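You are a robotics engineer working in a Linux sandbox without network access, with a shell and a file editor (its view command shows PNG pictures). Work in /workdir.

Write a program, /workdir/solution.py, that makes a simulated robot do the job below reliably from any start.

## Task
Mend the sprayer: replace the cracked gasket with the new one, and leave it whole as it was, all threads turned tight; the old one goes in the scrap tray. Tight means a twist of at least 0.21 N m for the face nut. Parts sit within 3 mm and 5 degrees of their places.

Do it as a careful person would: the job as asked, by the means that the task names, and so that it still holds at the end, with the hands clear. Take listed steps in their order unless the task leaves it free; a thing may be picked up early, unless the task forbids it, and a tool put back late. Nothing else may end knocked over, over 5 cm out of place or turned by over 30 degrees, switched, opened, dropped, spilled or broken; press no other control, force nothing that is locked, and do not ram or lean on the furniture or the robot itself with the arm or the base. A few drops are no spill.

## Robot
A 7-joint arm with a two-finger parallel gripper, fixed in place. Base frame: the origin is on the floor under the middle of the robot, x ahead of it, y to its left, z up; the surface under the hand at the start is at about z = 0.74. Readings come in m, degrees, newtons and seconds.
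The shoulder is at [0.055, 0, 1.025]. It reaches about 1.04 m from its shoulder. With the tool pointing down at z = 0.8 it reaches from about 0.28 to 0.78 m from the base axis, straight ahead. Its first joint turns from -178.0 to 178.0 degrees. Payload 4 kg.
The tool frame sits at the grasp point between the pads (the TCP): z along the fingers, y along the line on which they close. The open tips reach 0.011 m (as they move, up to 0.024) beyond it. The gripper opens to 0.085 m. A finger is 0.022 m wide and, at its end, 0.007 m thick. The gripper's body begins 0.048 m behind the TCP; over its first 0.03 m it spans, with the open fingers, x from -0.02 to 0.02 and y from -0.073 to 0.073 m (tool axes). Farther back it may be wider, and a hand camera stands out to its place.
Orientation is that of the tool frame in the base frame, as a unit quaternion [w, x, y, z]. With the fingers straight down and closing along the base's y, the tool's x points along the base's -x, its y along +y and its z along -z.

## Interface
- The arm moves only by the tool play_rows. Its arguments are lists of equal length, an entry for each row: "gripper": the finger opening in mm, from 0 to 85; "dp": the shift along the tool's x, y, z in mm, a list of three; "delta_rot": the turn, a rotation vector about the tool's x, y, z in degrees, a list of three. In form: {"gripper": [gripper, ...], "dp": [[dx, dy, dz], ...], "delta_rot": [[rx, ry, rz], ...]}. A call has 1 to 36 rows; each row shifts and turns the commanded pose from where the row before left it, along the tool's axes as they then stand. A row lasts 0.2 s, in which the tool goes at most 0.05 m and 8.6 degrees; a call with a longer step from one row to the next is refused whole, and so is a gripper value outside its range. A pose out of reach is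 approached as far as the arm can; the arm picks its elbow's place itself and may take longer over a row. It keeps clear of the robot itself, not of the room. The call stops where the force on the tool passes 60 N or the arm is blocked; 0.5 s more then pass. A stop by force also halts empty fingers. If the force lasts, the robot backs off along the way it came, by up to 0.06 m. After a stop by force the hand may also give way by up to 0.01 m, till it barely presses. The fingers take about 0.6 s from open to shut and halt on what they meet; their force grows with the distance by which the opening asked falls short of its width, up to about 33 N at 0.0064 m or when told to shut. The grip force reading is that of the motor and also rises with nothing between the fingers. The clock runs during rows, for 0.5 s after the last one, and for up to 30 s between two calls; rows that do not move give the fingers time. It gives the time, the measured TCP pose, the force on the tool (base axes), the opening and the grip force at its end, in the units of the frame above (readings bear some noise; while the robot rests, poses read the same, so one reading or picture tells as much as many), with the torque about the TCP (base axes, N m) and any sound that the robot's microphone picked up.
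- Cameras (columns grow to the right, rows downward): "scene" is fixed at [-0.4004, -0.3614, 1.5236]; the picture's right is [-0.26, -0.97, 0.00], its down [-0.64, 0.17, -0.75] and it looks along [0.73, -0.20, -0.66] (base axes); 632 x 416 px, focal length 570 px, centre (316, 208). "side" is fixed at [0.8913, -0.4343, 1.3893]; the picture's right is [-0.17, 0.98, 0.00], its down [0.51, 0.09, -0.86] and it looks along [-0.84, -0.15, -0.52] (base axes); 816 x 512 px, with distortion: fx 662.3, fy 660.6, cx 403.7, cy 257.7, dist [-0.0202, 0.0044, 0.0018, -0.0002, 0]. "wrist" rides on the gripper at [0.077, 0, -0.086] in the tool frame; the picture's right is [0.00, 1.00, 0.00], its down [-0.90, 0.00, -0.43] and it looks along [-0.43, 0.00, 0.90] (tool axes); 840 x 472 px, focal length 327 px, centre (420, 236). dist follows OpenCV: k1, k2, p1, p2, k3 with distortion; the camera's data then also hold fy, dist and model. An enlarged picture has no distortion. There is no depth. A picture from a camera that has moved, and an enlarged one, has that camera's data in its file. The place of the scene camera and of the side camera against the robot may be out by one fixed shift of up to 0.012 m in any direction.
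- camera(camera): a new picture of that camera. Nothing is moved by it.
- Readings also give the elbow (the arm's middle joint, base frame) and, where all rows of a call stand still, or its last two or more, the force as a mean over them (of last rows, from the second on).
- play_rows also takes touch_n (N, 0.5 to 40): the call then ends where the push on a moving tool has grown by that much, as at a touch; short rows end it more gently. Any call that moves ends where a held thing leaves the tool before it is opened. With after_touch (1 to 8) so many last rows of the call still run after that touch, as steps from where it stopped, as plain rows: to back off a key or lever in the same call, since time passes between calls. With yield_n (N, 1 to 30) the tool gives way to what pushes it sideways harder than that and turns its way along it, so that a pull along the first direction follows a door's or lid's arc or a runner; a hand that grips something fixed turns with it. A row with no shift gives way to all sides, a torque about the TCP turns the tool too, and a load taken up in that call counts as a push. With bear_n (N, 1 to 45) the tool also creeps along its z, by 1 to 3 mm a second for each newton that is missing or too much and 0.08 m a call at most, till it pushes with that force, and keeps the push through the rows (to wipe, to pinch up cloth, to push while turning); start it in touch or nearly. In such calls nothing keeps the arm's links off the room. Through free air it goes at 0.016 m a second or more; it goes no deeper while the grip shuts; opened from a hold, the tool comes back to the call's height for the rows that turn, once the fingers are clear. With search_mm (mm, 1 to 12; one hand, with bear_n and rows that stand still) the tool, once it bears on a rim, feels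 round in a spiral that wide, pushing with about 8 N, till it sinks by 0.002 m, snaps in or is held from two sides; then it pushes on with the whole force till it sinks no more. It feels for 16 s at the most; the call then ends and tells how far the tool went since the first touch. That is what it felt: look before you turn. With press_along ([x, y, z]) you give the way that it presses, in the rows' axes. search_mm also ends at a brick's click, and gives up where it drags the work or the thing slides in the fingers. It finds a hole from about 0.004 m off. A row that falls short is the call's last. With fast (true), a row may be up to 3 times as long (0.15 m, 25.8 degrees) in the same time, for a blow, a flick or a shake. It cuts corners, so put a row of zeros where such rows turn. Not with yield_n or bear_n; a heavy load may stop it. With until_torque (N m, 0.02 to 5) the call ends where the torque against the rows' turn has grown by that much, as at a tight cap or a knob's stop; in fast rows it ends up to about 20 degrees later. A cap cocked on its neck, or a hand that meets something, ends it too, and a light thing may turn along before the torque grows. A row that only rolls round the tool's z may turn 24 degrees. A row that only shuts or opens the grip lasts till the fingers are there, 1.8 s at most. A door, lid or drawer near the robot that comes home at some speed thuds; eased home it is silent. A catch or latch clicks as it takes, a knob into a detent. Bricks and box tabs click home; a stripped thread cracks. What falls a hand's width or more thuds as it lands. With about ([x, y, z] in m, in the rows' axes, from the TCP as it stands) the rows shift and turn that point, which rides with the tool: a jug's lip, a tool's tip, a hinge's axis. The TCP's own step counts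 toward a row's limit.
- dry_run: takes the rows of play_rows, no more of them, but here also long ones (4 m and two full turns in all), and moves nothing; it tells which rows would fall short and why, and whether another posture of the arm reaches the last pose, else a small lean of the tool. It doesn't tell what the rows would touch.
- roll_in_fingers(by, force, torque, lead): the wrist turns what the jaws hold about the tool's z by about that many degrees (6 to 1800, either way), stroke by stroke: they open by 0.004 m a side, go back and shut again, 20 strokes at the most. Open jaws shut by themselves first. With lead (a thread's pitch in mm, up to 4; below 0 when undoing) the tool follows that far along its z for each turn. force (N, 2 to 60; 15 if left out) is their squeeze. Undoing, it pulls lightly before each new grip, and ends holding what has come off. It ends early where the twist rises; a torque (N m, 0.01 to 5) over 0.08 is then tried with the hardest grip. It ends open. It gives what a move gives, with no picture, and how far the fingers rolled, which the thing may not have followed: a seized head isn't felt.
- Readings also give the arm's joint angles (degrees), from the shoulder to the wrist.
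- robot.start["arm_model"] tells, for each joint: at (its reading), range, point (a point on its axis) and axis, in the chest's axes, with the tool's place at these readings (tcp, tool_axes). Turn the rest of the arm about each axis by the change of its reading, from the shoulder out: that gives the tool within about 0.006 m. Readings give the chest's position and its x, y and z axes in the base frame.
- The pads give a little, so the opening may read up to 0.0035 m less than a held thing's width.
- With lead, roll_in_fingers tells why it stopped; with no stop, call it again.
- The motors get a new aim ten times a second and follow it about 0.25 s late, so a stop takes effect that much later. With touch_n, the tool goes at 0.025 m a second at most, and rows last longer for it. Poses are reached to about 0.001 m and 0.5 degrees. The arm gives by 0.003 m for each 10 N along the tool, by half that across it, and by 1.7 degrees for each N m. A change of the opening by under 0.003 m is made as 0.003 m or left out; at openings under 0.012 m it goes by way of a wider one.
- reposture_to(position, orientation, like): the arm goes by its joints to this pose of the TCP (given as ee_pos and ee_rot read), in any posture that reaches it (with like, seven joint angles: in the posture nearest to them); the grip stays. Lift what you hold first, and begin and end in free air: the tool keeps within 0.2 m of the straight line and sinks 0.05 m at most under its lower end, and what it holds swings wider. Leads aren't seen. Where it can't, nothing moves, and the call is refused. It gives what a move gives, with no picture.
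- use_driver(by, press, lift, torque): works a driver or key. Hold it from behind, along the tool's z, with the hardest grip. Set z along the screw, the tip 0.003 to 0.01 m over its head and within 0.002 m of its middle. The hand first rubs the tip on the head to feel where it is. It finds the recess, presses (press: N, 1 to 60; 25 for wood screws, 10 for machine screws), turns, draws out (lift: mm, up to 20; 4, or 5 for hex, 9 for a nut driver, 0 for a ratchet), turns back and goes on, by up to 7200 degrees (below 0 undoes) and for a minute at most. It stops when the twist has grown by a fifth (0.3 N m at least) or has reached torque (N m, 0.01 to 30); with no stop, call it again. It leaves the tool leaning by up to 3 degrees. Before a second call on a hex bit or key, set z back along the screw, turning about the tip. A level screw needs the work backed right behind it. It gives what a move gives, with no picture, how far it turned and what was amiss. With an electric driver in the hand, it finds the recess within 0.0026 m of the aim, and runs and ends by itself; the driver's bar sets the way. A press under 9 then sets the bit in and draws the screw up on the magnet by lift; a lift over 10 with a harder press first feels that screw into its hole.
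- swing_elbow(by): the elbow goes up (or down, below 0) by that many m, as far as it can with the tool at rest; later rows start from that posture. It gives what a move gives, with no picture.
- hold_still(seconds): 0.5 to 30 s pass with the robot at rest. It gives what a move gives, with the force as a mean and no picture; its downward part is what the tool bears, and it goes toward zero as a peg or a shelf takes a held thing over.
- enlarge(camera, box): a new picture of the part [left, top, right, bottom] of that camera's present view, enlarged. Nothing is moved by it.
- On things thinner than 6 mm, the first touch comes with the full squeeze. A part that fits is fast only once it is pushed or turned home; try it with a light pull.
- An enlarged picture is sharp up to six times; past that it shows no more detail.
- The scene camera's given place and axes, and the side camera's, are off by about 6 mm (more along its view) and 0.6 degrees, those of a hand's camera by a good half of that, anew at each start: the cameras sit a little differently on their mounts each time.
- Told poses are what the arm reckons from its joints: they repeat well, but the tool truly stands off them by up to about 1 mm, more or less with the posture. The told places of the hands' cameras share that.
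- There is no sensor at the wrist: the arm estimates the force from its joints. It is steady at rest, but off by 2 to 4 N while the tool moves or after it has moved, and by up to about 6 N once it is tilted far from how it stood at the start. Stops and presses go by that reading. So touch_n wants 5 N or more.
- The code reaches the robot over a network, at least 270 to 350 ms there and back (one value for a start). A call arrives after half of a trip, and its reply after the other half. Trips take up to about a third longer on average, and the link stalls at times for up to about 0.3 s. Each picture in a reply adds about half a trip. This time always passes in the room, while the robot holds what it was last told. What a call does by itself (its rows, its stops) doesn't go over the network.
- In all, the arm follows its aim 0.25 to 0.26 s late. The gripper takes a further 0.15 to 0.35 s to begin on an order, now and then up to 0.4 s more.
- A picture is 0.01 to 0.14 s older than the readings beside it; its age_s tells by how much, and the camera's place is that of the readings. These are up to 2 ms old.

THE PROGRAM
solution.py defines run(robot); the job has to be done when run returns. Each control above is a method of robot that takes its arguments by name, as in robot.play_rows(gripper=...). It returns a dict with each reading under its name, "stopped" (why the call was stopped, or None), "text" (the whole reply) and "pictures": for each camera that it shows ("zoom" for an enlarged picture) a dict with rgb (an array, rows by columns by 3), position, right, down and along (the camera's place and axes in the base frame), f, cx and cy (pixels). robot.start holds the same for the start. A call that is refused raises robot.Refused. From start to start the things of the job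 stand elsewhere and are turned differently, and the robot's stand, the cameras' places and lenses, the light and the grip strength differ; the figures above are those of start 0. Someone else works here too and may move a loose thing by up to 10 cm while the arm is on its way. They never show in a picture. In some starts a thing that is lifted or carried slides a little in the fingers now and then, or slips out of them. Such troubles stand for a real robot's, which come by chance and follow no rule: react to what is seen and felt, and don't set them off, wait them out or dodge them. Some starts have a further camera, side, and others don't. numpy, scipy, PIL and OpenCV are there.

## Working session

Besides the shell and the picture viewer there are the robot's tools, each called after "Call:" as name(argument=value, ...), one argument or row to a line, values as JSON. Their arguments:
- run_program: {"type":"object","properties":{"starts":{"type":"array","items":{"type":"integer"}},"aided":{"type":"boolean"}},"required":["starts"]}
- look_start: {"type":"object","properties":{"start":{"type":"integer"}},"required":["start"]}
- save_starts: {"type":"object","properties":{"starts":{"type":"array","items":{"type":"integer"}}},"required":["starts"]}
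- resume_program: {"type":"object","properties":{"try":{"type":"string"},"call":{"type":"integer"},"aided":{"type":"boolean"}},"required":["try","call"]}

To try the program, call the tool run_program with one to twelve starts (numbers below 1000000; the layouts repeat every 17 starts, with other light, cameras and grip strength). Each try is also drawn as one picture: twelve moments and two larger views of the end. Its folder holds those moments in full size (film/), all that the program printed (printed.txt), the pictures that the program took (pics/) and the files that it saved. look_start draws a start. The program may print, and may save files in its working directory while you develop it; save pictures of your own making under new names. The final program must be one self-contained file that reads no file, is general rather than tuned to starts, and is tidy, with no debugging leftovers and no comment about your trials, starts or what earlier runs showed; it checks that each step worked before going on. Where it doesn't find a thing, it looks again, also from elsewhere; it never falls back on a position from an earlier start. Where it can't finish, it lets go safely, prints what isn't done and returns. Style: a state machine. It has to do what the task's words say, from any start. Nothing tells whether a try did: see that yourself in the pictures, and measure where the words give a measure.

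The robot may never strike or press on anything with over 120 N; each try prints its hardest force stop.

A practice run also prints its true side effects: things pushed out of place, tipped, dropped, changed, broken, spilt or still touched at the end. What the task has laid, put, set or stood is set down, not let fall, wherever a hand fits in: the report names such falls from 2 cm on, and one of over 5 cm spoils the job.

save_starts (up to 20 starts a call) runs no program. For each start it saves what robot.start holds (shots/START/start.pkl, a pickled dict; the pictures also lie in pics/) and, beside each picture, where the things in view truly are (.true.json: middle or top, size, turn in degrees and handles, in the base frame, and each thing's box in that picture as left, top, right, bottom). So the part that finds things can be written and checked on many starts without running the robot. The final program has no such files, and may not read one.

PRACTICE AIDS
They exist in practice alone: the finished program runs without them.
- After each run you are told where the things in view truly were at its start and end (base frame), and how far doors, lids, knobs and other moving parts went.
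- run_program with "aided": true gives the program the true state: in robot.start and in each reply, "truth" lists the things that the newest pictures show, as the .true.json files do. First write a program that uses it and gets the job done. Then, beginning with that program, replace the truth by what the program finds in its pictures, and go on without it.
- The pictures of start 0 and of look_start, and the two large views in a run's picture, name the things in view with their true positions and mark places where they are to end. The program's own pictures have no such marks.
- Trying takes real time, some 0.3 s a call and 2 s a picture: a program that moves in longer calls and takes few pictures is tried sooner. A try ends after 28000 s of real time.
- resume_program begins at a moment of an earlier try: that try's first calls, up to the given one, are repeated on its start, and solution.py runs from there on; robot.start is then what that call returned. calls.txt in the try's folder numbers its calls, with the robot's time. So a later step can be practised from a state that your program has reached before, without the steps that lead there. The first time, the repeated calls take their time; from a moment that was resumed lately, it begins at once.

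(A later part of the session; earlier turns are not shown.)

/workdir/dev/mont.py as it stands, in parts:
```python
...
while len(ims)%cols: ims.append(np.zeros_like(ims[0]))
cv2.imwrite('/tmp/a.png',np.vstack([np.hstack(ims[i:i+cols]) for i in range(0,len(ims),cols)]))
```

Call:
run_program(
  starts=[1,2,3,5,11,13],
  aided=true,
)

```text
start 1: the program ran to its end; ended at 473 s after 153 calls; force stops 0; side effects: sp nut is still touched; picture: runs/009_start1/film.png
truly, at the start (base frame, m): new gasket middle [0.096, -0.495, 0.76], turned 157.0 degrees; spray face middle [0.3, -0.615, 0.864], turned -180.0 degrees; face nut middle [0.3, -0.615, 0.878], turned -180.0 degrees; cracked gasket middle [0.3, -0.615, 0.844], turned -180.0 degrees; scrap top [0.058, -0.707, 0.744], turned -163.0 degrees
truly, at the end (base frame, m): new gasket middle [0.299, -0.615, 0.844], turned 173.0 degrees; spray face middle [0.301, -0.615, 0.864], turned -179.0 degrees; face nut middle [0.3, -0.615, 0.886], turned -14.0 degrees; cracked gasket middle [0.058, -0.707, 0.748], turned 159.0 degrees; scrap top [0.058, -0.708, 0.744], turned -163.0 degrees; gasket peg middle [0.096, -0.495, 0.753], turned 157.0 degrees; scrap tray middle [0.058, -0.708, 0.752], turned -163.0 degrees; leaflet middle [0.272, -0.935, 0.873], turned 177.0 degrees
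-0.506  0.747] -170.0 0 intool [-0.4  0.9 13.8]
move 443.0 [0.3604, -0.5055, 0.9248] yaw -59.2 tilt 0.1 F [0.6, -1.2, -1.0] M [0.32, 0.25, -0.08] gap 0.0572 37.4 | 
move 444.8 [0.3001, -0.6149, 0.925] yaw -68.2 tilt 0.1 F [0.1, 1.3, -1.6] M [-0.1, 0.08, -0.02] gap 0.0572 37.9 | 
    face_held3 [ 0.299 -0.615  0.912] -179.0 0 intool [-0.3  1.1 13. ]
move 446.3 [0.3013, -0.6145, 0.9089] yaw -68.2 tilt 0.3 F [0.7, -1.3, -0.4] M [0.35, 0.24, -0.06] gap 0.0572 37.8 | 
seat 450.8 [0.3013, -0.6152, 0.8781] yaw -68.2 tilt 0.3 F [-0.4, -0.3, 1.9] M [0.09, -0.11, -0.02] gap 0.0572 37.6 | stopped in row 18: TOUCH
    face_seat [ 0.301 -0.615  0.864] -179.0 0 intool [-0.3  0.1 14.1]
jaws 453.1 [0.3014, -0.6152, 0.8781] yaw -68.2 tilt 0.3 F [-0.1, -0.4, 1.7] M [0.1, -0.06, -0.02] gap 0.0724 0.0 | 
move 454.4 [0.3, -0.6149, 0.9253] yaw -68.2 tilt 0.2 F [1.2, -1.0, -0.7] M [0.23, 0.16, 0.0] gap 0.0724 0.0 | 
    face_on [ 0.301 -0.615  0.864] -179.0 0 intool [ 0.6 -0.7 61.3]
move 456.5 [0.2394, -0.5045, 0.9241] yaw -69.9 tilt 0.3 F [-0.2, -2.1, 1.1] M [0.41, 0.13, 0.01] gap 0.0483 0.0 | 
    nut_far [ 0.24  -0.505  0.747] -16.0 0 intool [ -0.2   0.2 177.1]
move 458.0 [0.2397, -0.5044, 0.9241] yaw -69.9 tilt 0.1 F [-0.7, -2.1, 0.7] M [0.41, 0.04, 0.01] gap 0.0483 0.1 | 
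move 459.6 [0.2397, -0.5054, 0.817] yaw -70.0 tilt 0.1 F [-0.1, 0.2, -0.9] M [-0.01, 0.15, -0.07] gap 0.0483 0.0 | 
    nut_near [ 0.24  -0.505  0.747] -16.0 0 intool [-0.2 -0.3 70. ]
move 461.1 [0.2397, -0.5056, 0.8174] yaw -70.0 tilt 0.1 F [-0.1, 0.5, -0.6] M [-0.06, 0.14, -0.07] gap 0.0483 0.1 | 
move 462.3 [0.2404, -0.5049, 0.7655] yaw -70.0 tilt 0.5 F [-0.3, -0.2, 1.3] M [0.02, 0.1, -0.16] gap 0.0483 0.0 | 
jaws 464.1 [0.2396, -0.5051, 0.7654] yaw -70.0 tilt 0.3 F [0.4, -0.5, 0.9] M [0.06, 0.17, -0.11] gap 0.0297 38.0 | 
    nut_held2 [ 0.239 -0.506  0.748] -15.0 0 intool [ 0.6  0.8 17.4]
move 467.0 [0.2396, -0.5056, 0.9252] yaw -70.0 tilt 0.1 F [0.2, 0.9, -1.7] M [-0.13, 0.1, -0.15] gap 0.0297 37.3 | 
move 469.2 [0.3005, -0.6148, 0.9245] yaw -68.0 tilt 0.2 F [-0.3, 0.8, -1.2] M [-0.15, 0.07, -0.14] gap 0.0297 38.1 | 
    nut_held3 [ 0.3   -0.616  0.907] -13.0 0 intool [ 1.   0.9 17.5]
move 470.7 [0.3008, -0.6131, 0.913] yaw -67.8 tilt 0.2 F [0.5, -0.2, 0.5] M [-0.1, 0.17, -0.09] gap 0.0297 37.6 | 
seat 472.8 [0.3002, -0.6139, 0.9035] yaw -68.5 tilt 0.2 F [0.3, 1.0, 0.7] M [-0.09, 0.12, 0.06] gap 0.0297 37.7 | stopped in row 6: TOUCH
    nut_seat [ 0.3   -0.615  0.886] -14.0 0 intool [ 1.   0.6 17.5]

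start 2: the program ran to its end; ended at 458 s after 153 calls; force stops 0; side effects: sp nut is still touched; picture: runs/009_start2/film.png
truly, at the start (base frame, m): new gasket middle [0.043, -0.556, 0.76], turned 168.0 degrees; flow disc middle [0.25, -0.615, 0.852], turned -180.0 degrees; spray face middle [0.25, -0.615, 0.864], turned -180.0 degrees; face nut middle [0.25, -0.615, 0.878], turned -180.0 degrees; cracked gasket middle [0.25, -0.615, 0.844], turned -180.0 degrees; scrap top [0.015, -0.722, 0.744], turned 175.0 degrees
truly, at the end (base frame, m): new gasket middle [0.25, -0.615, 0.844], turned -174.0 degrees; flow disc middle [0.25, -0.615, 0.852], turned -179.0 degrees; spray face middle [0.25, -0.616, 0.864], turned -176.0 degrees; face nut middle [0.25, -0.615, 0.886], turned -5.0 degrees; cracked gasket middle [0.015, -0.722, 0.748], turned 160.0 degrees; scrap top [0.015, -0.722, 0.744], turned 175.0 degrees; gasket peg middle [0.042, -0.556, 0.753], turned 168.0 degrees; leaflet middle [0.337, -0.864, 0.873], turned 172.0 degrees; scrap tray middle [0.015, -0.722, 0.752], turned 175.0 degrees
47] -170.0 0 intool [-0.2  0.4 14.4]
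move 428.1 [0.3092, -0.5053, 0.9246] yaw -63.3 tilt 0.3 F [0.1, -0.1, -1.4] M [0.0, 0.23, -0.14] gap 0.0563 39.5 | 
move 429.9 [0.2504, -0.6153, 0.9244] yaw -72.0 tilt 0.6 F [-0.2, -0.8, -2.2] M [-0.07, 0.25, -0.04] gap 0.0563 39.0 | 
    face_held3 [ 0.25  -0.615  0.911] -179.0 0 intool [-0.4  0.4 13.4]
move 431.5 [0.2503, -0.616, 0.9088] yaw -72.6 tilt 0.3 F [-0.1, -0.5, -2.3] M [-0.1, 0.21, -0.14] gap 0.0563 39.6 | 
seat 434.7 [0.2511, -0.6157, 0.8918] yaw -72.5 tilt 0.1 F [0.7, -0.4, -3.6] M [0.04, 0.29, -0.1] gap 0.0563 39.6 | stopped in row 12: TOUCH
    face_seat [ 0.25  -0.616  0.877] -179.0 1 intool [-0.1  1.1 14.8]
jaws 437.0 [0.2509, -0.6157, 0.892] yaw -72.5 tilt 0.1 F [0.7, -0.7, -2.5] M [0.1, 0.26, -0.09] gap 0.0723 0.1 | 
move 438.1 [0.249, -0.6143, 0.9248] yaw -72.4 tilt 0.1 F [0.3, 0.0, -1.7] M [-0.03, 0.31, -0.03] gap 0.0723 0.1 | 
    face_on [ 0.25  -0.616  0.864] -176.0 0 intool [ 1.9 -0.5 60.8]
move 440.3 [0.1888, -0.5052, 0.9261] yaw -75.0 tilt 0.1 F [-1.2, -1.0, -1.4] M [-0.03, -0.06, -0.03] gap 0.0483 0.0 | 
    nut_far [ 0.189 -0.505  0.747] -8.0 0 intool [ -0.4  -0.5 179.1]
move 441.8 [0.1889, -0.5052, 0.9251] yaw -75.0 tilt 0.3 F [-1.8, -1.1, -0.9] M [-0.08, -0.17, -0.07] gap 0.0483 0.0 | 
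move 443.2 [0.1892, -0.5045, 0.8167] yaw -75.0 tilt 0.5 F [-0.6, -1.0, -1.2] M [-0.13, 0.04, -0.16] gap 0.0483 0.1 | 
    nut_near [ 0.189 -0.505  0.747] -8.0 0 intool [ 0.8  0.8 69.7]
move 444.8 [0.1891, -0.5045, 0.8171] yaw -75.0 tilt 0.3 F [-0.4, -1.5, -1.2] M [-0.09, 0.08, -0.16] gap 0.0483 0.1 | 
move 446.1 [0.1888, -0.506, 0.7649] yaw -75.0 tilt 0.2 F [-0.9, -0.6, -0.8] M [0.12, -0.01, -0.1] gap 0.0483 0.0 | 
jaws 448.0 [0.1892, -0.5057, 0.7645] yaw -75.0 tilt 0.2 F [-1.1, -0.4, -0.6] M [0.03, -0.06, -0.1] gap 0.0275 40.5 | 
    nut_held2 [ 0.188 -0.505  0.748] -8.0 0 intool [-1.   0.9 16.5]
move 450.7 [0.1885, -0.504, 0.926] yaw -75.0 tilt 0.2 F [-0.5, -1.2, -0.4] M [0.1, 0.17, 0.03] gap 0.0275 39.8 | 
move 452.7 [0.2494, -0.6149, 0.9247] yaw -72.8 tilt 0.1 F [-1.0, 0.2, -2.5] M [-0.2, 0.02, -0.38] gap 0.0275 39.8 | 
    nut_held3 [ 0.249 -0.614  0.908] -5.0 0 intool [-1.   0.1 16.7]
move 454.3 [0.2508, -0.6162, 0.9126] yaw -72.2 tilt 0.1 F [-0.1, 1.9, -1.7] M [-0.28, 0.2, -0.04] gap 0.0275 40.3 | 
seat 456.9 [0.2509, -0.6155, 0.9027] yaw -72.2 tilt 0.1 F [0.7, 0.9, -1.6] M [-0.12, 0.23, 0.0] gap 0.0275 39.8 | stopped in row 9: TOUCH
    nut_seat [ 0.25  -0.615  0.886] -5.0 0 intool [-0.7  0.7 16.7]

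start 3: the program ran to its end; ended at 434 s after 152 calls; force stops 0; side effects: sp nut is still touched; picture: runs/009_start3/film.png
truly, at the start (base frame, m): new gasket middle [0.267, -0.503, 0.76], turned -176.0 degrees; flow disc middle [0.35, -0.615, 0.852], turned -180.0 degrees; spray face middle [0.35, -0.615, 0.864], turned -180.0 degrees; face nut middle [0.35, -0.615, 0.878], turned -180.0 degrees; cracked gasket middle [0.35, -0.615, 0.844], turned -180.0 degrees; scrap top [0.179, -0.649, 0.744], turned 163.0 degrees
truly, at the end (base frame, m): new gasket middle [0.35, -0.616, 0.844], turned -173.0 degrees; spray face middle [0.35, -0.615, 0.864], turned -178.0 degrees; face nut middle [0.35, -0.615, 0.886], turned -177.0 degrees; cracked gasket middle [0.179, -0.649, 0.748], turned 165.0 degrees; scrap top [0.179, -0.649, 0.744], turned 163.0 degrees; gasket peg middle [0.267, -0.503, 0.753], turned -176.0 degrees; scrap tray middle [0.179, -0.649, 0.752], turned 163.0 degrees; leaflet middle [0.273, -0.883, 0.873], turned -175.0 degrees
 35.6 | 
    face_held2 [ 0.5   -0.503  0.747] -163.0 0 intool [-0.8 -0.9 14. ]
move 402.1 [0.5003, -0.5042, 0.9253] yaw -48.4 tilt 0.3 F [1.0, -1.4, -0.8] M [0.08, 0.12, 0.05] gap 0.0577 35.9 | 
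move 404.5 [0.3495, -0.6151, 0.925] yaw -64.2 tilt 0.4 F [2.1, 1.2, -1.2] M [-0.19, 0.38, 0.02] gap 0.0577 36.1 | 
    face_held3 [ 0.35  -0.615  0.911] -178.0 0 intool [ 0.2 -0.4 14. ]
move 406.1 [0.3495, -0.6148, 0.9088] yaw -64.8 tilt 0.1 F [0.1, 1.1, -1.2] M [-0.19, -0.01, 0.09] gap 0.0577 35.1 | 
seat 410.5 [0.3495, -0.6156, 0.8782] yaw -64.6 tilt 0.1 F [0.3, 1.2, 4.0] M [-0.14, 0.01, 0.09] gap 0.0577 35.8 | 
    face_seat [ 0.35  -0.615  0.864] -178.0 0 intool [-0.4 -0.7 14.2]
jaws 413.4 [0.3495, -0.6157, 0.8781] yaw -64.6 tilt 0.1 F [1.0, 1.0, 0.5] M [-0.23, 0.07, 0.08] gap 0.0729 0.0 | 
move 414.6 [0.35, -0.6148, 0.921] yaw -64.1 tilt 0.2 F [2.6, 0.5, -0.7] M [-0.17, 0.25, 0.01] gap 0.0729 0.1 | 
    face_on [ 0.35  -0.615  0.864] -178.0 0 intool [ 0.2 -0.1 57. ]
move 416.8 [0.4114, -0.504, 0.9255] yaw -55.0 tilt 0.1 F [0.6, 1.7, 0.6] M [-0.31, 0.04, 0.03] gap 0.0476 0.1 | 
    nut_far [ 0.411 -0.505  0.747] -168.0 0 intool [  0.4   0.6 178.5]
move 418.3 [0.4113, -0.5058, 0.9251] yaw -55.1 tilt 0.0 F [0.7, 1.7, -0.2] M [-0.24, 0.15, 0.03] gap 0.0476 0.0 | 
move 419.7 [0.4108, -0.5056, 0.8177] yaw -54.5 tilt 0.1 F [0.7, 0.9, -0.7] M [-0.15, 0.11, 0.02] gap 0.0476 0.1 | 
    nut_near [ 0.411 -0.505  0.747] -168.0 0 intool [-0.2 -0.6 70.7]
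move 421.2 [0.4109, -0.5039, 0.8165] yaw -54.5 tilt 0.1 F [0.8, 0.9, -0.3] M [-0.15, 0.13, 0.01] gap 0.0476 0.0 | 
move 422.4 [0.4113, -0.5047, 0.764] yaw -55.0 tilt 0.1 F [1.4, 0.1, 0.3] M [-0.05, 0.23, 0.06] gap 0.0476 0.1 | 
jaws 424.2 [0.4112, -0.5044, 0.7643] yaw -55.0 tilt 0.1 F [1.4, 0.8, -0.5] M [-0.18, 0.1, -0.02] gap 0.0277 36.0 | 
    nut_held2 [ 0.412 -0.504  0.748] -168.0 1 intool [ 0.2 -0.9 16.3]
move 426.9 [0.4106, -0.5047, 0.9251] yaw -55.0 tilt 0.1 F [2.0, 0.9, -0.5] M [-0.1, 0.31, 0.03] gap 0.0277 36.4 | 
move 429.1 [0.35, -0.6152, 0.9248] yaw -64.4 tilt 0.1 F [0.5, 0.9, 0.1] M [-0.14, -0.03, -0.03] gap 0.0277 36.0 | 
    nut_held3 [ 0.35  -0.615  0.908] -177.0 1 intool [-0.2 -0.1 16.8]
move 430.6 [0.3501, -0.6154, 0.9124] yaw -64.3 tilt 0.2 F [-0.3, 1.1, -0.9] M [-0.24, 0.03, 0.05] gap 0.0277 35.9 | 
seat 433.2 [0.3494, -0.6156, 0.9028] yaw -64.3 tilt 0.1 F [0.6, 0.1, -0.4] M [-0.14, 0.21, 0.08] gap 0.0277 35.1 | stopped in row 9: TOUCH
    nut_seat [ 0.35  -0.615  0.886] -177.0 0 intool [-0.3 -0.8 16.8]

start 5: the program ran to its end; ended at 283 s after 43 calls; force stops 0; side effects: none; picture: runs/009_start5/film.png
truly, at the start (base frame, m): new gasket middle [0.323, -0.481, 0.76], turned -115.0 degrees; flow disc middle [0.505, -0.506, 0.852], turned -135.0 degrees; spray face middle [0.505, -0.506, 0.864], turned -135.0 degrees; face nut middle [0.505, -0.506, 0.878], turned -135.0 degrees; cracked gasket middle [0.505, -0.506, 0.844], turned -135.0 degrees; scrap top [0.366, -0.69, 0.744], turned -109.0 degrees; gasket peg middle [0.323, -0.481, 0.753], turned -115.0 degrees
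truly, at the end (base frame, m): new gasket middle [0.323, -0.481, 0.76], turned -115.0 degrees; flow disc middle [0.505, -0.506, 0.852], turned -135.0 degrees; spray face middle [0.505, -0.506, 0.864], turned -135.0 degrees; face nut middle [0.445, -0.397, 0.747], turned -131.0 degrees; cracked gasket middle [0.505, -0.506, 0.844], turned -135.0 degrees; scrap top [0.366, -0.69, 0.744], turned -109.0 degrees; gasket peg middle [0.323, -0.481, 0.753], turned -115.0 degrees; scrap tray middle [0.366, -0.69, 0.752], turned -109.0 degrees; leaflet middle [0.598, -0.788, 0.873], turned -136.0 degrees
.07] gap 0.03 39.8 | 
move 253.2 [0.5058, -0.5053, 0.9243] yaw 31.3 tilt 0.6 F [0.2, 0.7, -1.6] M [-0.06, 0.09, 0.01] gap 0.03 40.0 | 
move 256.0 [0.5042, -0.5058, 0.924] yaw -48.4 tilt 0.3 F [-1.3, 0.0, 0.2] M [-0.12, -0.19, -0.15] gap 0.03 40.1 | 
    nut_held0 [ 0.504 -0.507  0.903] -134.0 0 intool [ 0.8  0.9 21. ]
move 258.6 [0.4445, -0.3961, 0.925] yaw -45.5 tilt 0.2 F [-0.4, -1.2, -1.5] M [0.15, -0.12, 0.02] gap 0.03 40.1 | 
move 260.6 [0.445, -0.3961, 0.7997] yaw -45.5 tilt 0.1 F [0.8, 0.3, -0.1] M [-0.06, 0.14, -0.13] gap 0.03 39.8 | 
    nut_held1 [ 0.445 -0.397  0.778] -131.0 0 intool [ 0.7  0.6 21.7]
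move 262.2 [0.4448, -0.3969, 0.7754] yaw -45.5 tilt 0.1 F [0.5, 0.0, -1.4] M [0.01, 0.16, -0.16] gap 0.03 39.4 | 
set 264.5 [0.4447, -0.3963, 0.7688] yaw -45.5 tilt 0.1 F [-1.5, 0.2, -1.2] M [-0.09, -0.25, 0.04] gap 0.03 40.4 | stopped in row 7: TOUCH
jaws 266.4 [0.4448, -0.3964, 0.7688] yaw -45.5 tilt 0.1 F [-1.4, -0.1, -1.4] M [-0.1, -0.27, 0.03] gap 0.044 0.0 | 
move 267.6 [0.4453, -0.3964, 0.8207] yaw -45.0 tilt 0.4 F [-0.1, 0.2, -0.7] M [0.06, 0.13, -0.07] gap 0.0435 0.1 | 
    nut_table [ 0.445 -0.397  0.747] -131.0 0 intool [-0.1  0.9 73.7]
move 270.3 [0.4449, -0.3959, 0.9242] yaw -45.5 tilt 0.2 F [-1.2, -0.7, -1.2] M [0.21, -0.1, -0.02] gap 0.044 0.1 | 
move 272.0 [0.5051, -0.5057, 0.9245] yaw -48.2 tilt 0.3 F [-0.4, 0.6, -1.1] M [-0.07, 0.02, 0.1] gap 0.0748 0.1 | 
    face_stem [ 0.505 -0.506  0.864] -135.0 0 intool [ 0.5  0.1 60.5]
move 274.6 [0.5055, -0.5063, 0.8793] yaw -48.2 tilt 0.2 F [0.4, 1.1, -1.6] M [-0.08, 0.17, 0.09] gap 0.0748 0.2 | 
jaws 276.6 [0.5052, -0.5058, 0.8797] yaw -48.1 tilt 0.3 F [-0.3, 0.4, 1.4] M [0.01, 0.01, -0.01] gap 0.058 40.2 | 
move 278.8 [0.505, -0.5054, 0.9253] yaw -48.6 tilt 0.3 F [-0.1, 1.5, -1.2] M [-0.13, 0.0, -0.14] gap 0.0448 2.1 | stopped in row 6: the held thing left the tool; the commanded pose is now the measured one
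STOPPED stopped in row 6: the held thing left the tool; the commanded pose is now the measured one
 281.7 [0.5052, -0.5053, 0.9255] yaw -48.6 tilt 0.4 F [-0.2, 1.3, -0.7] M [-0.13, 0.01, -0.13] gap 0.0 31.8 | 
{'new gasket': ([0.323, -0.481, 0.76], 0), 'flow disc': ([0.505, -0.506, 0.852], 0), 'spray face': ([0.505, -0.506, 0.864], 0), 'face nut': ([0.445, -0.397, 0.747], 0), 'cracked gasket': ([0.505, -0.506, 0.844], 0), 'scrap': ([0.366, -0.69, 0.744], None), 'gasket peg': ([0.323, -0.481, 0.753], 0), 'scrap tray': ([0.366, -0.69, 0.752], 0), 'leaflet': ([0.598, -0.788, 0.873], 0)}

start 11: the program ran to its end; ended at 430 s after 152 calls; force stops 0; side effects: sp nut is still touched; picture: runs/009_start11/film.png
truly, at the start (base frame, m): new gasket middle [0.355, -0.547, 0.76], turned -103.0 degrees; flow disc middle [0.576, -0.435, 0.852], turned -135.0 degrees; spray face middle [0.576, -0.435, 0.864], turned -135.0 degrees; face nut middle [0.576, -0.435, 0.878], turned -135.0 degrees; cracked gasket middle [0.576, -0.435, 0.844], turned -135.0 degrees; scrap top [0.453, -0.669, 0.744], turned -132.0 degrees
truly, at the end (base frame, m): new gasket middle [0.576, -0.435, 0.844], turned -82.0 degrees; flow disc middle [0.577, -0.435, 0.852], turned -135.0 degrees; spray face middle [0.576, -0.435, 0.864], turned -135.0 degrees; face nut middle [0.576, -0.435, 0.886], turned -152.0 degrees; cracked gasket middle [0.455, -0.672, 0.748], turned -154.0 degrees; scrap top [0.453, -0.669, 0.744], turned -132.0 degrees; gasket peg middle [0.355, -0.547, 0.753], turned -103.0 degrees; leaflet middle [0.758, -0.663, 0.873], turned -136.0 degrees; scrap tray middle [0.453, -0.669, 0.752], turned -132.0 degrees
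 0.637 -0.325  0.747] -125.0 0 intool [-0.1 -0.5 14.4]
move 399.1 [0.6363, -0.3249, 0.9247] yaw -29.4 tilt 0.3 F [0.7, -0.6, -2.2] M [0.0, 0.24, 0.14] gap 0.0576 38.8 | 
move 401.1 [0.5768, -0.4354, 0.9242] yaw -39.7 tilt 0.2 F [0.4, 0.4, -1.6] M [-0.08, 0.09, 0.18] gap 0.0576 38.2 | 
    face_held3 [ 0.577 -0.435  0.91 ] -135.0 0 intool [-0.1 -0.4 14.2]
move 402.8 [0.5755, -0.4354, 0.9097] yaw -39.7 tilt 0.0 F [0.3, 0.5, -2.9] M [-0.08, 0.05, 0.07] gap 0.0576 38.4 | 
seat 407.3 [0.5762, -0.4352, 0.8783] yaw -39.7 tilt 0.0 F [-0.9, 0.0, -0.6] M [0.06, 0.02, 0.13] gap 0.0576 38.9 | stopped in row 18: TOUCH
    face_seat [ 0.576 -0.435  0.864] -135.0 0 intool [-0.3 -0.  14.3]
jaws 409.6 [0.5761, -0.4354, 0.8784] yaw -39.7 tilt 0.0 F [-0.9, -0.3, -0.6] M [0.06, 0.0, 0.11] gap 0.072 0.0 | 
move 410.9 [0.5754, -0.436, 0.9251] yaw -39.7 tilt 0.0 F [0.2, 0.4, -1.7] M [-0.12, 0.07, 0.1] gap 0.072 0.0 | 
    face_on [ 0.576 -0.435  0.864] -135.0 0 intool [-0.2 -1.2 61.1]
move 413.1 [0.466, -0.3745, 0.9257] yaw -42.2 tilt 0.3 F [1.0, 1.1, -1.7] M [-0.17, 0.2, 0.05] gap 0.0481 0.0 | 
    nut_far [ 0.466 -0.375  0.747] -155.0 0 intool [ -0.7   0.8 178.7]
move 414.6 [0.4663, -0.3748, 0.9246] yaw -42.7 tilt 0.3 F [0.6, 0.4, -1.2] M [-0.1, 0.24, 0.1] gap 0.0481 0.0 | 
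move 416.1 [0.4663, -0.3753, 0.8176] yaw -42.2 tilt 0.1 F [1.1, 0.2, -1.8] M [-0.04, 0.29, 0.14] gap 0.0481 0.1 | 
    nut_near [ 0.466 -0.375  0.747] -155.0 0 intool [-0.4  0.1 70.6]
move 417.5 [0.4659, -0.3753, 0.8172] yaw -42.2 tilt 0.1 F [1.0, 1.0, -2.6] M [-0.13, 0.3, 0.13] gap 0.0481 0.0 | 
move 418.8 [0.4663, -0.3747, 0.7643] yaw -42.7 tilt 0.1 F [1.1, 0.7, -2.5] M [-0.1, 0.24, 0.1] gap 0.0481 0.1 | 
jaws 420.8 [0.4659, -0.3752, 0.7644] yaw -42.7 tilt 0.2 F [-0.4, 0.8, -1.4] M [-0.23, 0.05, 0.15] gap 0.0276 38.5 | 
    nut_held2 [ 0.466 -0.375  0.748] -155.0 0 intool [-0.1 -0.2 16.4]
move 423.5 [0.4661, -0.3746, 0.9247] yaw -42.7 tilt 0.1 F [1.4, 0.8, -2.8] M [-0.16, 0.31, 0.07] gap 0.0276 38.8 | 
move 425.5 [0.5761, -0.4344, 0.924] yaw -39.9 tilt 0.3 F [-0.1, 0.4, -2.4] M [-0.17, 0.13, 0.18] gap 0.0276 39.0 | 
    nut_held3 [ 0.576 -0.435  0.908] -152.0 1 intool [ 0.3  0.4 16. ]
move 427.2 [0.5758, -0.4338, 0.9118] yaw -39.9 tilt 0.3 F [0.1, -0.2, -2.6] M [-0.01, 0.15, 0.03] gap 0.0276 38.3 | 
seat 429.6 [0.5757, -0.4353, 0.9026] yaw -40.0 tilt 0.3 F [-0.4, -2.0, -1.1] M [0.12, 0.05, 0.12] gap 0.0276 38.4 | stopped in row 8: TOUCH
    nut_seat [ 0.576 -0.435  0.886] -152.0 0 intool [ 0.  -0.5 16.6]

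start 13: the program ran to its end; ended at 309 s after 61 calls; force stops 0; side effects: none; picture: runs/009_start13/film.png
truly, at the start (base frame, m): new gasket middle [0.76, -0.1, 0.76], turned -100.0 degrees; flow disc middle [0.715, 0.2, 0.852], turned -90.0 degrees; spray face middle [0.715, 0.2, 0.864], turned -90.0 degrees; face nut middle [0.715, 0.2, 0.878], turned -90.0 degrees; cracked gasket middle [0.715, 0.2, 0.844], turned -90.0 degrees; scrap top [0.759, 0.052, 0.744], turned -95.0 degrees
truly, at the end (base frame, m): new gasket middle [0.76, -0.1, 0.76], turned -100.0 degrees; flow disc middle [0.636, 0.348, 0.744], turned -74.0 degrees; spray face middle [0.605, 0.26, 0.747], turned -81.0 degrees; face nut middle [0.605, 0.14, 0.747], turned -98.0 degrees; cracked gasket middle [0.715, 0.2, 0.844], turned -89.0 degrees; scrap top [0.759, 0.052, 0.744], turned -95.0 degrees; leaflet middle [0.959, 0.227, 0.873], turned -94.0 degrees; scrap tray middle [0.759, 0.052, 0.752], turned -95.0 degrees
0.715 0.2   0.911] -90.0 0 intool [-0.   0.1 14.6]
move 279.9 [0.6043, 0.2598, 0.9249] yaw 25.5 tilt 0.5 F [-0.6, 0.5, -0.3] M [0.05, -0.01, -0.07] gap 0.0564 43.1 | 
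move 281.8 [0.6046, 0.2598, 0.7985] yaw 25.4 tilt 0.1 F [0.0, -0.4, -0.6] M [0.1, -0.03, -0.04] gap 0.0564 42.8 | 
    face_held1 [0.605 0.26  0.786] -81.0 0 intool [ 0.4  0.  12.5]
move 283.4 [0.6055, 0.2602, 0.7767] yaw 25.4 tilt 0.2 F [0.7, 0.9, 0.5] M [-0.13, 0.11, -0.09] gap 0.0564 42.5 | 
set 286.3 [0.6058, 0.2603, 0.7608] yaw 25.4 tilt 0.2 F [-0.3, 1.1, 0.9] M [-0.12, 0.08, -0.15] gap 0.0564 42.6 | stopped in row 10: TOUCH
jaws 288.2 [0.6049, 0.2599, 0.7607] yaw 25.4 tilt 0.2 F [0.4, 1.3, 1.1] M [-0.14, 0.18, -0.21] gap 0.0724 0.1 | 
move 289.5 [0.6048, 0.2596, 0.8198] yaw 25.1 tilt 0.4 F [1.0, -0.1, -0.8] M [0.06, 0.11, -0.04] gap 0.0724 0.0 | 
    face_table [0.605 0.26  0.747] -81.0 0 intool [ 0.8 -0.3 72.8]
move 291.7 [0.6051, 0.2599, 0.9255] yaw 25.1 tilt 0.2 F [0.2, -0.1, 0.7] M [0.05, -0.04, 0.03] gap 0.0724 0.0 | 
move 293.4 [0.7147, 0.2009, 0.9258] yaw 17.1 tilt 0.1 F [0.1, 0.4, 0.8] M [-0.01, -0.04, -0.03] gap 0.0636 0.2 | 
    disc_stem [0.715 0.2   0.852] -90.0 0 intool [-0.   1.1 73.8]
move 295.2 [0.7145, 0.1994, 0.8708] yaw 16.6 tilt 0.1 F [0.5, -0.2, 1.4] M [0.06, -0.01, -0.1] gap 0.0636 0.1 | 
jaws 297.3 [0.7153, 0.1998, 0.871] yaw 16.7 tilt 0.3 F [0.8, -0.2, 1.3] M [-0.02, 0.07, -0.02] gap 0.0456 42.6 | 
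move 299.6 [0.7158, 0.1998, 0.9249] yaw 16.7 tilt 0.3 F [-0.3, -0.7, 1.5] M [0.13, -0.02, -0.18] gap 0.0456 42.7 | 
    disc_held0 [0.716 0.2   0.906] -90.0 0 intool [ 0.3 -0.2 18.9]
move 302.4 [0.6344, 0.3494, 0.9239] yaw 31.4 tilt 0.3 F [-0.4, 0.1, 0.1] M [0.05, 0.04, 0.06] gap 0.0456 43.1 | 
move 303.8 [0.6349, 0.3498, 0.8686] yaw 31.4 tilt 0.3 F [-0.3, -0.4, 0.1] M [0.11, 0.04, -0.15] gap 0.0 33.8 | heard: thud / stopped in row 3: the held thing left the tool; the commanded pose is now the measured one
STOPPED stopped in row 3: the held thing left the tool; the commanded pose is now the measured one
 306.8 [0.6347, 0.3498, 0.8684] yaw 31.4 tilt 0.3 F [-0.3, -0.4, 0.0] M [0.14, 0.06, -0.16] gap 0.0 34.9 | 
{'new gasket': ([0.76, -0.1, 0.76], 0), 'flow disc': ([0.636, 0.348, 0.744], 0), 'spray face': ([0.605, 0.26, 0.747], 0), 'face nut': ([0.605, 0.14, 0.747], 0), 'cracked gasket': ([0.715, 0.2, 0.844], 0), 'scrap': ([0.759, 0.052, 0.744], None), 'scrap tray': ([0.759, 0.052, 0.752], 0), 'leaflet': ([0.959, 0.227, 0.873], 0), 'gasket peg': ([0.76, -0.1, 0.753], 0)}
```

```bash
cd /workdir/runs; ls; du -sh .; df -h /workdir | tail -1
```

```text
002_start0
003_start10
004_start0
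005_start0
006_start0
007_start0
008_start0
009_start1
009_start11
009_start13
009_start2
009_start3
009_start5
424M	.
/dev/vda        252G  1.9G   80G   3% /
```

```bash
cd /workdir/runs; for d in 009_start{1,2,3,11}; do echo $d; grep -E 'held|_seat' $d/printed.txt | sed -E 's/\[[^]]*\] (-?[0-9.]+) ([0-9]+) intool/t\2/' | tr -s ' ' | tr '\n' ';' | cut -c1-1400; echo; grep roll $d/printed.txt | sed -E 's/.*gap/gap/' | tr '\n' ';'; echo; done
cat > /workdir/dev/data.py <<'EOF'
import pickle, cv2, glob, numpy as np
def load(f):
    d = pickle.load(open(f,'rb'))
    if d['rgb'].ndim < 3: d['rgb'] = cv2.imdecode(d['rgb'], 1)
    return d
def tr(d, name):
    for t in d.get('truth') or []:
        if t['name']==name: return t
def montage(ims, cols, w, h=None, labels=None, out='/tmp/a.png'):
    h = h or int(w*0.5625); cs=[]
    for i,im in enumerate(ims):
        if im.dtype!=np.uint8: im=np.clip(im,0,255).astype(np.uint8)
        if im.ndim==2: im=np.dstack([im]*3)
        s=min(w/im.shape[1],h/im.shape[0]); r=cv2.resize(im,None,fx=s,fy=s,interpolation=cv2.INTER_AREA if s<1 else cv2.INTER_LINEAR)
        c=np.zeros((h,w,3),np.uint8); c[:min(h,r.shape[0]),:min(w,r.shape[1])]=r[:h,:w]
        if labels: cv2.putText(c,labels[i],(4,14),0,0.45,(0,0,0),3); cv2.putText(c,labels[i],(4,14),0,0.45,(255,255,255),1)
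        cs.append(c)
    while len(cs)%cols: cs.append(np.zeros_like(cs[0]))
    cv2.imwrite(out,np.vstack([np.hstack(cs[i:i+cols]) for i in range(0,len(cs),cols)])[...,::-1])
EOF
cd /workdir/dev && python3 -c "
from data import *
fs=[glob.glob(f'../runs/009_start{s}/*_{n}.pkl')[0] for n in ['survey','cal1','nut_held1','nut_table'] for s in [1,2,5,13]]
montage([load(f)['rgb'] for f in fs],4,480,labels=[f[12:] for f in fs])"
```

```text
009_start1
 nut_held0 t1 [ 1.5 0.9 25.9]; nut_held1 t0 [ 0. 0.1 25. ]; face_held0 t0 [ 0.3 0.8 15.6]; face_held1 t0 [-0.7 0.4 14.3]; disc_held0 t0 [ 0.7 0.1 18.4]; disc_held1 t0 [-0.2 0.7 18.5]; old_held0 t0 [-0. 0. 19.2]; old_held1 t0 [ 0.6 0.4 18.8]; new_held2 t1 [ 1. 0.3 18.3]; new_held3 t1 [ 1.8 0.3 18. ]; new_seat t1 [ 1.7 1.3 17.7]; disc_held2 t0 [-1.1 0.5 17.3]; disc_held3 t0 [-0.9 0.4 18.3]; disc_seat t0 [-0.2 0.9 17.5]; face_held2 t0 [-0.4 0.9 13.8]; face_held3 t0 [-0.3 1.1 13. ]; face_seat t0 [-0.3 0.1 14.1]; nut_held2 t0 [ 0.6 0.8 17.4]; nut_held3 t0 [ 1. 0.9 17.5]; nut_seat t0 [ 1. 0.6 17.5];

gap 0.0421 0.0 | fingers rolled: -890.0 / strokes: 6;gap 0.0421 0.0 | fingers rolled: -720.0 / strokes: 5;gap 0.0421 0.1 | fingers rolled: -720.0 / strokes: 5;gap 0.0424 0.0 | fingers rolled: -170.0 / strokes: 4 / stopped: it turns too hard, or the strokes slip, at about 0.77 N m;
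009_start2
roll 268.3 [0.25, -0.615, 0.9132] yaw 98.0 tilt 0.2 F [0.5, 0.9, -2.2] M [-0.25, 0.15, -0.2] gap 0.0275 40.1 | fingers rolled: -180.0 / strokes: 2 / stopped: it has come off its thread and is still held; nut_held0 t0 [-0.3 1.4 21. ]; nut_held1 t0 [ 0.1 0.2 21.4]; face_held0 t0 [-0.5 0.8 14.9]; face_held1 t0 [-0. 0.6 13.6]; disc_held0 t0 [-0.2 0.4 18.6]; disc_held1 t0 [ 0.2 0.9 18. ]; old_held0 t0 [ 0.3 0.5 19. ]; old_held1 t1 [ 0.2 0.6 18.1]; new_held2 t1 [ 0.3 1.1 18.4]; new_held3 t1 [ 0.4 -0.1 18.4]; new_seat t1 [ 0.6 0.4 17.5]; disc_held2 t0 [ 0.6 0.2 17. ]; disc_held3 t0 [ 0.7 0.7 17.3]; disc_seat t0 [ 0.2 1. 17. ]; face_held2 t0 [-0.2 0.4 14.4]; face_held3 t0 [-0.4 0.4 13.4]; face_seat t1 [-0.1 1.1 14.8]; nut_held2 t0 [-1. 0.9 16.5]; nut_held3 t0 [-1. 0.1 16.7]; nut_seat t0 [-0.7 0.7 16.7];

gap 0.0429 0.0 | fingers rolled: -900.0 / strokes: 6;gap 0.0419 0.0 | fingers rolled: -710.0 / strokes: 5;gap 0.0419 0.1 | fingers rolled: -720.0 / strokes: 5;gap 0.0275 40.1 | fingers rolled: -180.0 / strokes: 2 / stopped: it has come off its thread and is still held;
009_start3
roll 245.4 [0.3495, -0.6159, 0.9104] yaw 94.9 tilt 0.4 F [1.5, 0.0, -1.3] M [0.06, 0.2, -0.05] gap 0.0277 35.9 | fingers rolled: -720.0 / strokes: 5 / stopped: it has come off its thread and is still held; nut_held0 t1 [-0.3 -1. 19.6]; nut_held1 t2 [ 0.7 -0.5 19.5]; face_held0 t0 [ 0.7 -0.7 14.3]; face_held1 t0 [-0. -1.1 14.5]; disc_held0 t0 [ 0.7 -1. 19. ]; disc_held1 t0 [ 0.1 -1.1 18.3]; old_held0 t0 [ 0.1 -0.8 18.5]; old_held1 t0 [-0.3 0.2 18.2]; new_held2 t0 [ 0.8 -0.1 17.4]; new_held3 t1 [-0.4 -1. 18.4]; new_seat t1 [ 0.5 -0.7 18.1]; disc_held2 t0 [-1. -0.6 17.4]; disc_held3 t0 [-0.8 -1.2 17.5]; disc_seat t0 [-0.1 -1.2 17.4]; face_held2 t0 [-0.8 -0.9 14. ]; face_held3 t0 [ 0.2 -0.4 14. ];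 face_seat t0 [-0.4 -0.7 14.2]; nut_held2 t1 [ 0.2 -0.9 16.3]; nut_held3 t1 [-0.2 -0.1 16.8]; nut_seat t0 [-0.3 -0.8 16.8];

gap 0.0429 0.0 | fingers rolled: -880.0 / strokes: 6;gap 0.0421 0.0 | fingers rolled: -720.0 / strokes: 5;gap 0.0277 35.9 | fingers rolled: -720.0 / strokes: 5 / stopped: it has come off its thread and is still held;
009_start11
roll 244.3 [0.5761, -0.4355, 0.9119] yaw 118.8 tilt 0.6 F [1.3, -0.1, -2.5] M [-0.03, 0.18, 0.0] gap 0.0276 38.7 | fingers rolled: -720.0 / strokes: 5 / stopped: it has come off its thread and is still held; nut_held0 t1 [-0.2 -0.2 22.2]; nut_held1 t1 [-0.8 -0.5 21.3]; face_held0 t0 [ 0.6 -0.5 15.4]; face_held1 t0 [ 0. -1.1 15.7]; disc_held0 t0 [-0.1 -0.1 19.2]; disc_held1 t0 [-0.4 -0.4 18.5]; old_held0 t0 [ 0.2 -0.2 18.1]; old_held1 t11 [-0.6 -0.5 17.8]; new_held2 t1 [-0.2 -0.2 18.5]; new_held3 t1 [ 0.6 -1.1 18.2]; new_seat t0 [ 0.2 -1.1 18.5]; disc_held2 t0 [-0.1 -0.8 18. ]; disc_held3 t0 [ 0.7 -1.8 16.6]; disc_seat t0 [ 0.1 -0.3 18.9]; face_held2 t0 [-0.1 -0.5 14.4]; face_held3 t0 [-0.1 -0.4 14.2]; face_seat t0 [-0.3 -0. 14.3]; nut_held2 t0 [-0.1 -0.2 16.4]; nut_held3 t1 [ 0.3 0.4 16. ]; nut_seat t0 [ 0. -0.5 16.6];

gap 0.0448 0.0 | fingers rolled: -880.0 / strokes: 6;gap 0.0448 0.0 | fingers rolled: -720.0 / strokes: 5;gap 0.0276 38.7 | fingers rolled: -720.0 / strokes: 5 / stopped: it has come off its thread and is still held;
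```

View /tmp/a.png

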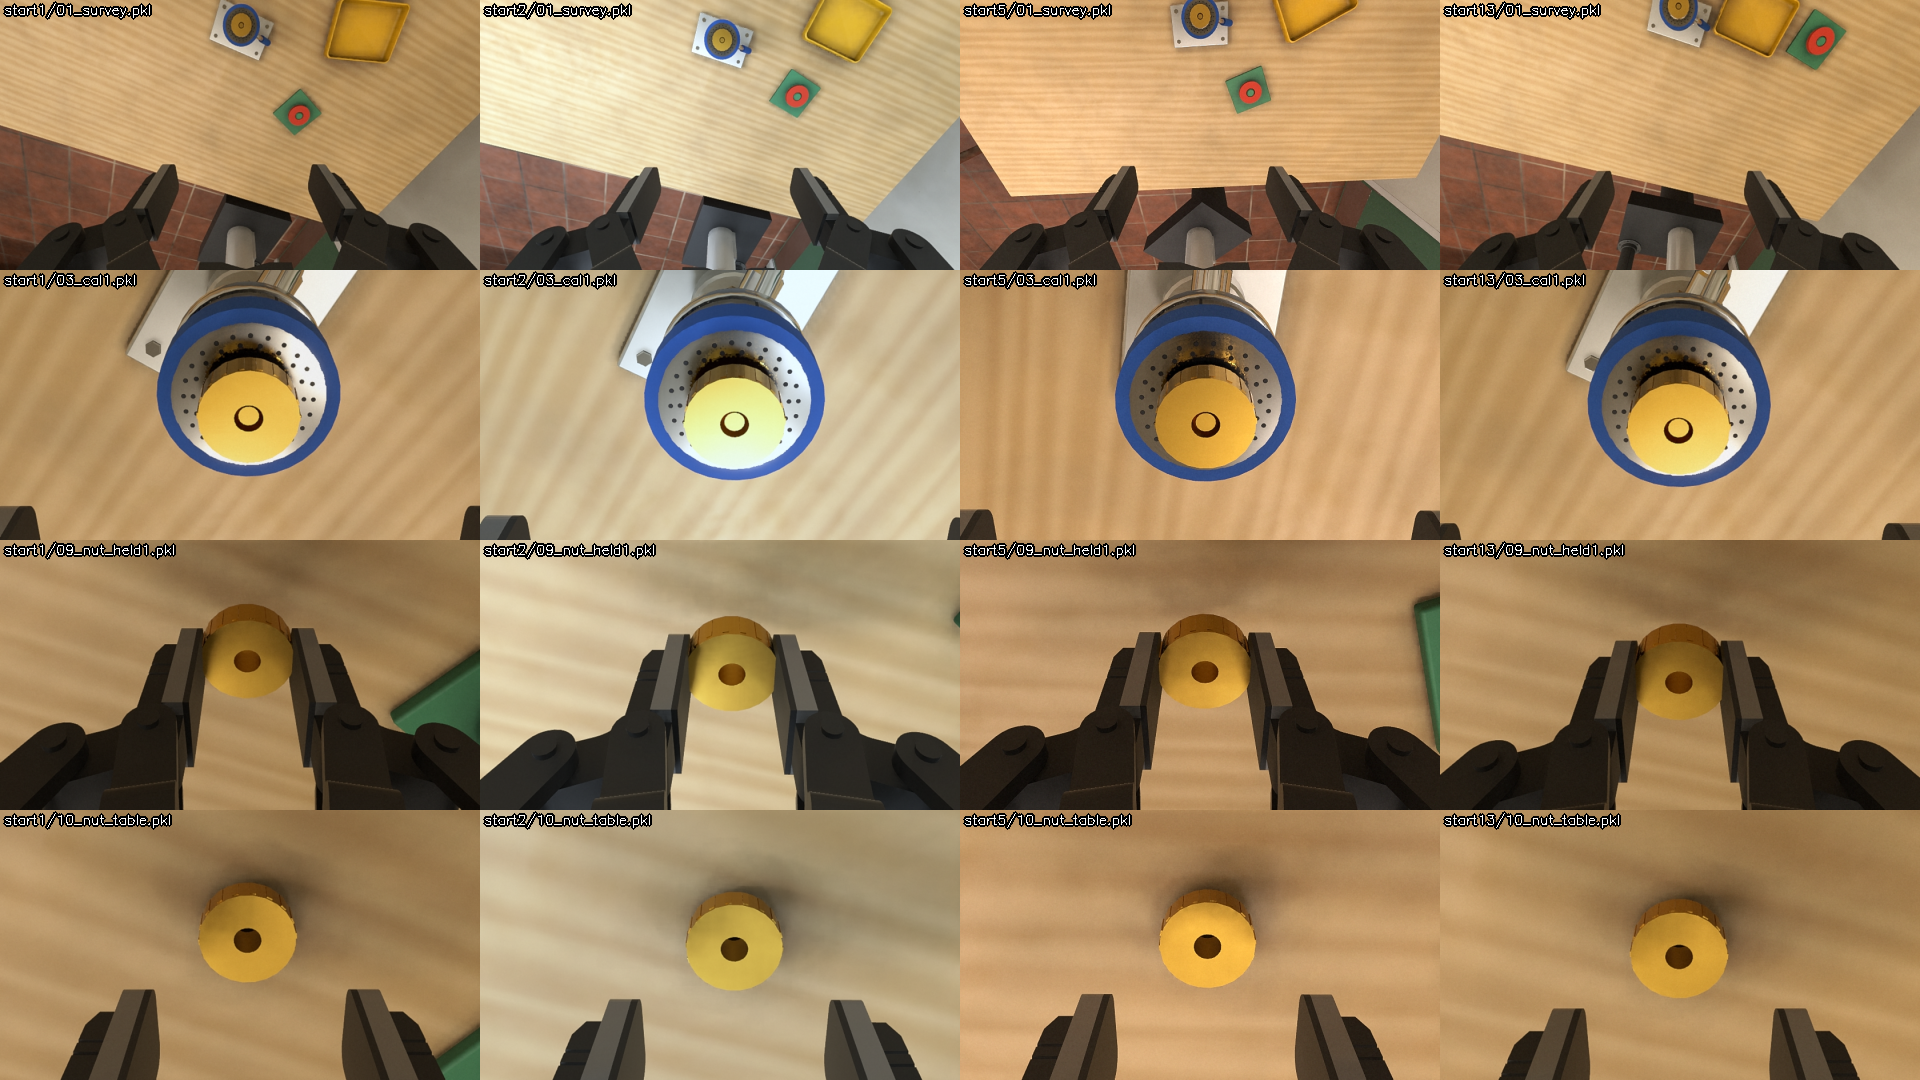

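```bash
cd /workdir/dev && cat > vis0.py <<'EOF'
import numpy as np, cv2
from scipy.spatial.transform import Rotation as Rot
from scipy.optimize import least_squares
from data import *
def cam(d, corr=np.zeros(6)):
    A = np.column_stack([d['right'], d['down'], d['along']])
    u,_,vt = np.linalg.svd(A); A = u@vt
    return d['position'] + A@corr[:3], A@Rot.from_rotvec(corr[3:]).as_matrix()
def proj(d, P, corr=np.zeros(6)):
    o, A = cam(d, corr); q = (P-o)@A
    return np.stack([d['cx']+d['f']*q[...,0]/q[...,2], d['cy']+d['f']*q[...,1]/q[...,2]],-1)
def rectify(d, c, half=0.036, res=0.0002, corr=np.zeros(6)):
    g = np.arange(-half, half, res); X,Y = np.meshgrid(g,g)
    P = np.stack([c[0]+X, c[1]-Y, np.full_like(X,c[2])],-1); uv = proj(d,P,corr).astype(np.float32)-0.5
    return cv2.remap(d['rgb'], uv[...,0], uv[...,1], cv2.INTER_LINEAR)
EOF
python3 -c "
from vis0 import *
ims=[];L=[]
for n in ['face_held1','face_table','face_stem','disc_held1','disc_table','disc_on','old_stem','old_table','new_near','new_on','bare','nut_seat']:
    f=glob.glob(f'../runs/009_start2/*_{n}.pkl')[0]; d=load(f); ims.append(d['rgb'][:,184:656]); L.append(n)
montage(ims,4,472,472,labels=L)
print({k:v for k,v in d.items() if k not in ('rgb','truth')})
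"
```

```text
{'position': array([ 0.2751, -0.6884,  0.9881]), 'right': array([-0.9525, -0.3044,  0.0032]), 'down': array([-0.2731,  0.8591,  0.433 ]), 'along': array([-0.1346,  0.4115, -0.9014]), 'f': 688.8, 'cx': 421.1, 'cy': 86.4, 'age_s': 0.034, 'p': array([ 0.2509, -0.6155,  0.9027]), 'R': array([[ 0.30600749, -0.95202773, -0.00161635],
       [-0.95202773, -0.30600949,  0.00117825],
       [-0.00161635,  0.00117825, -0.999998  ]]), 'gap': 0.0275}
```

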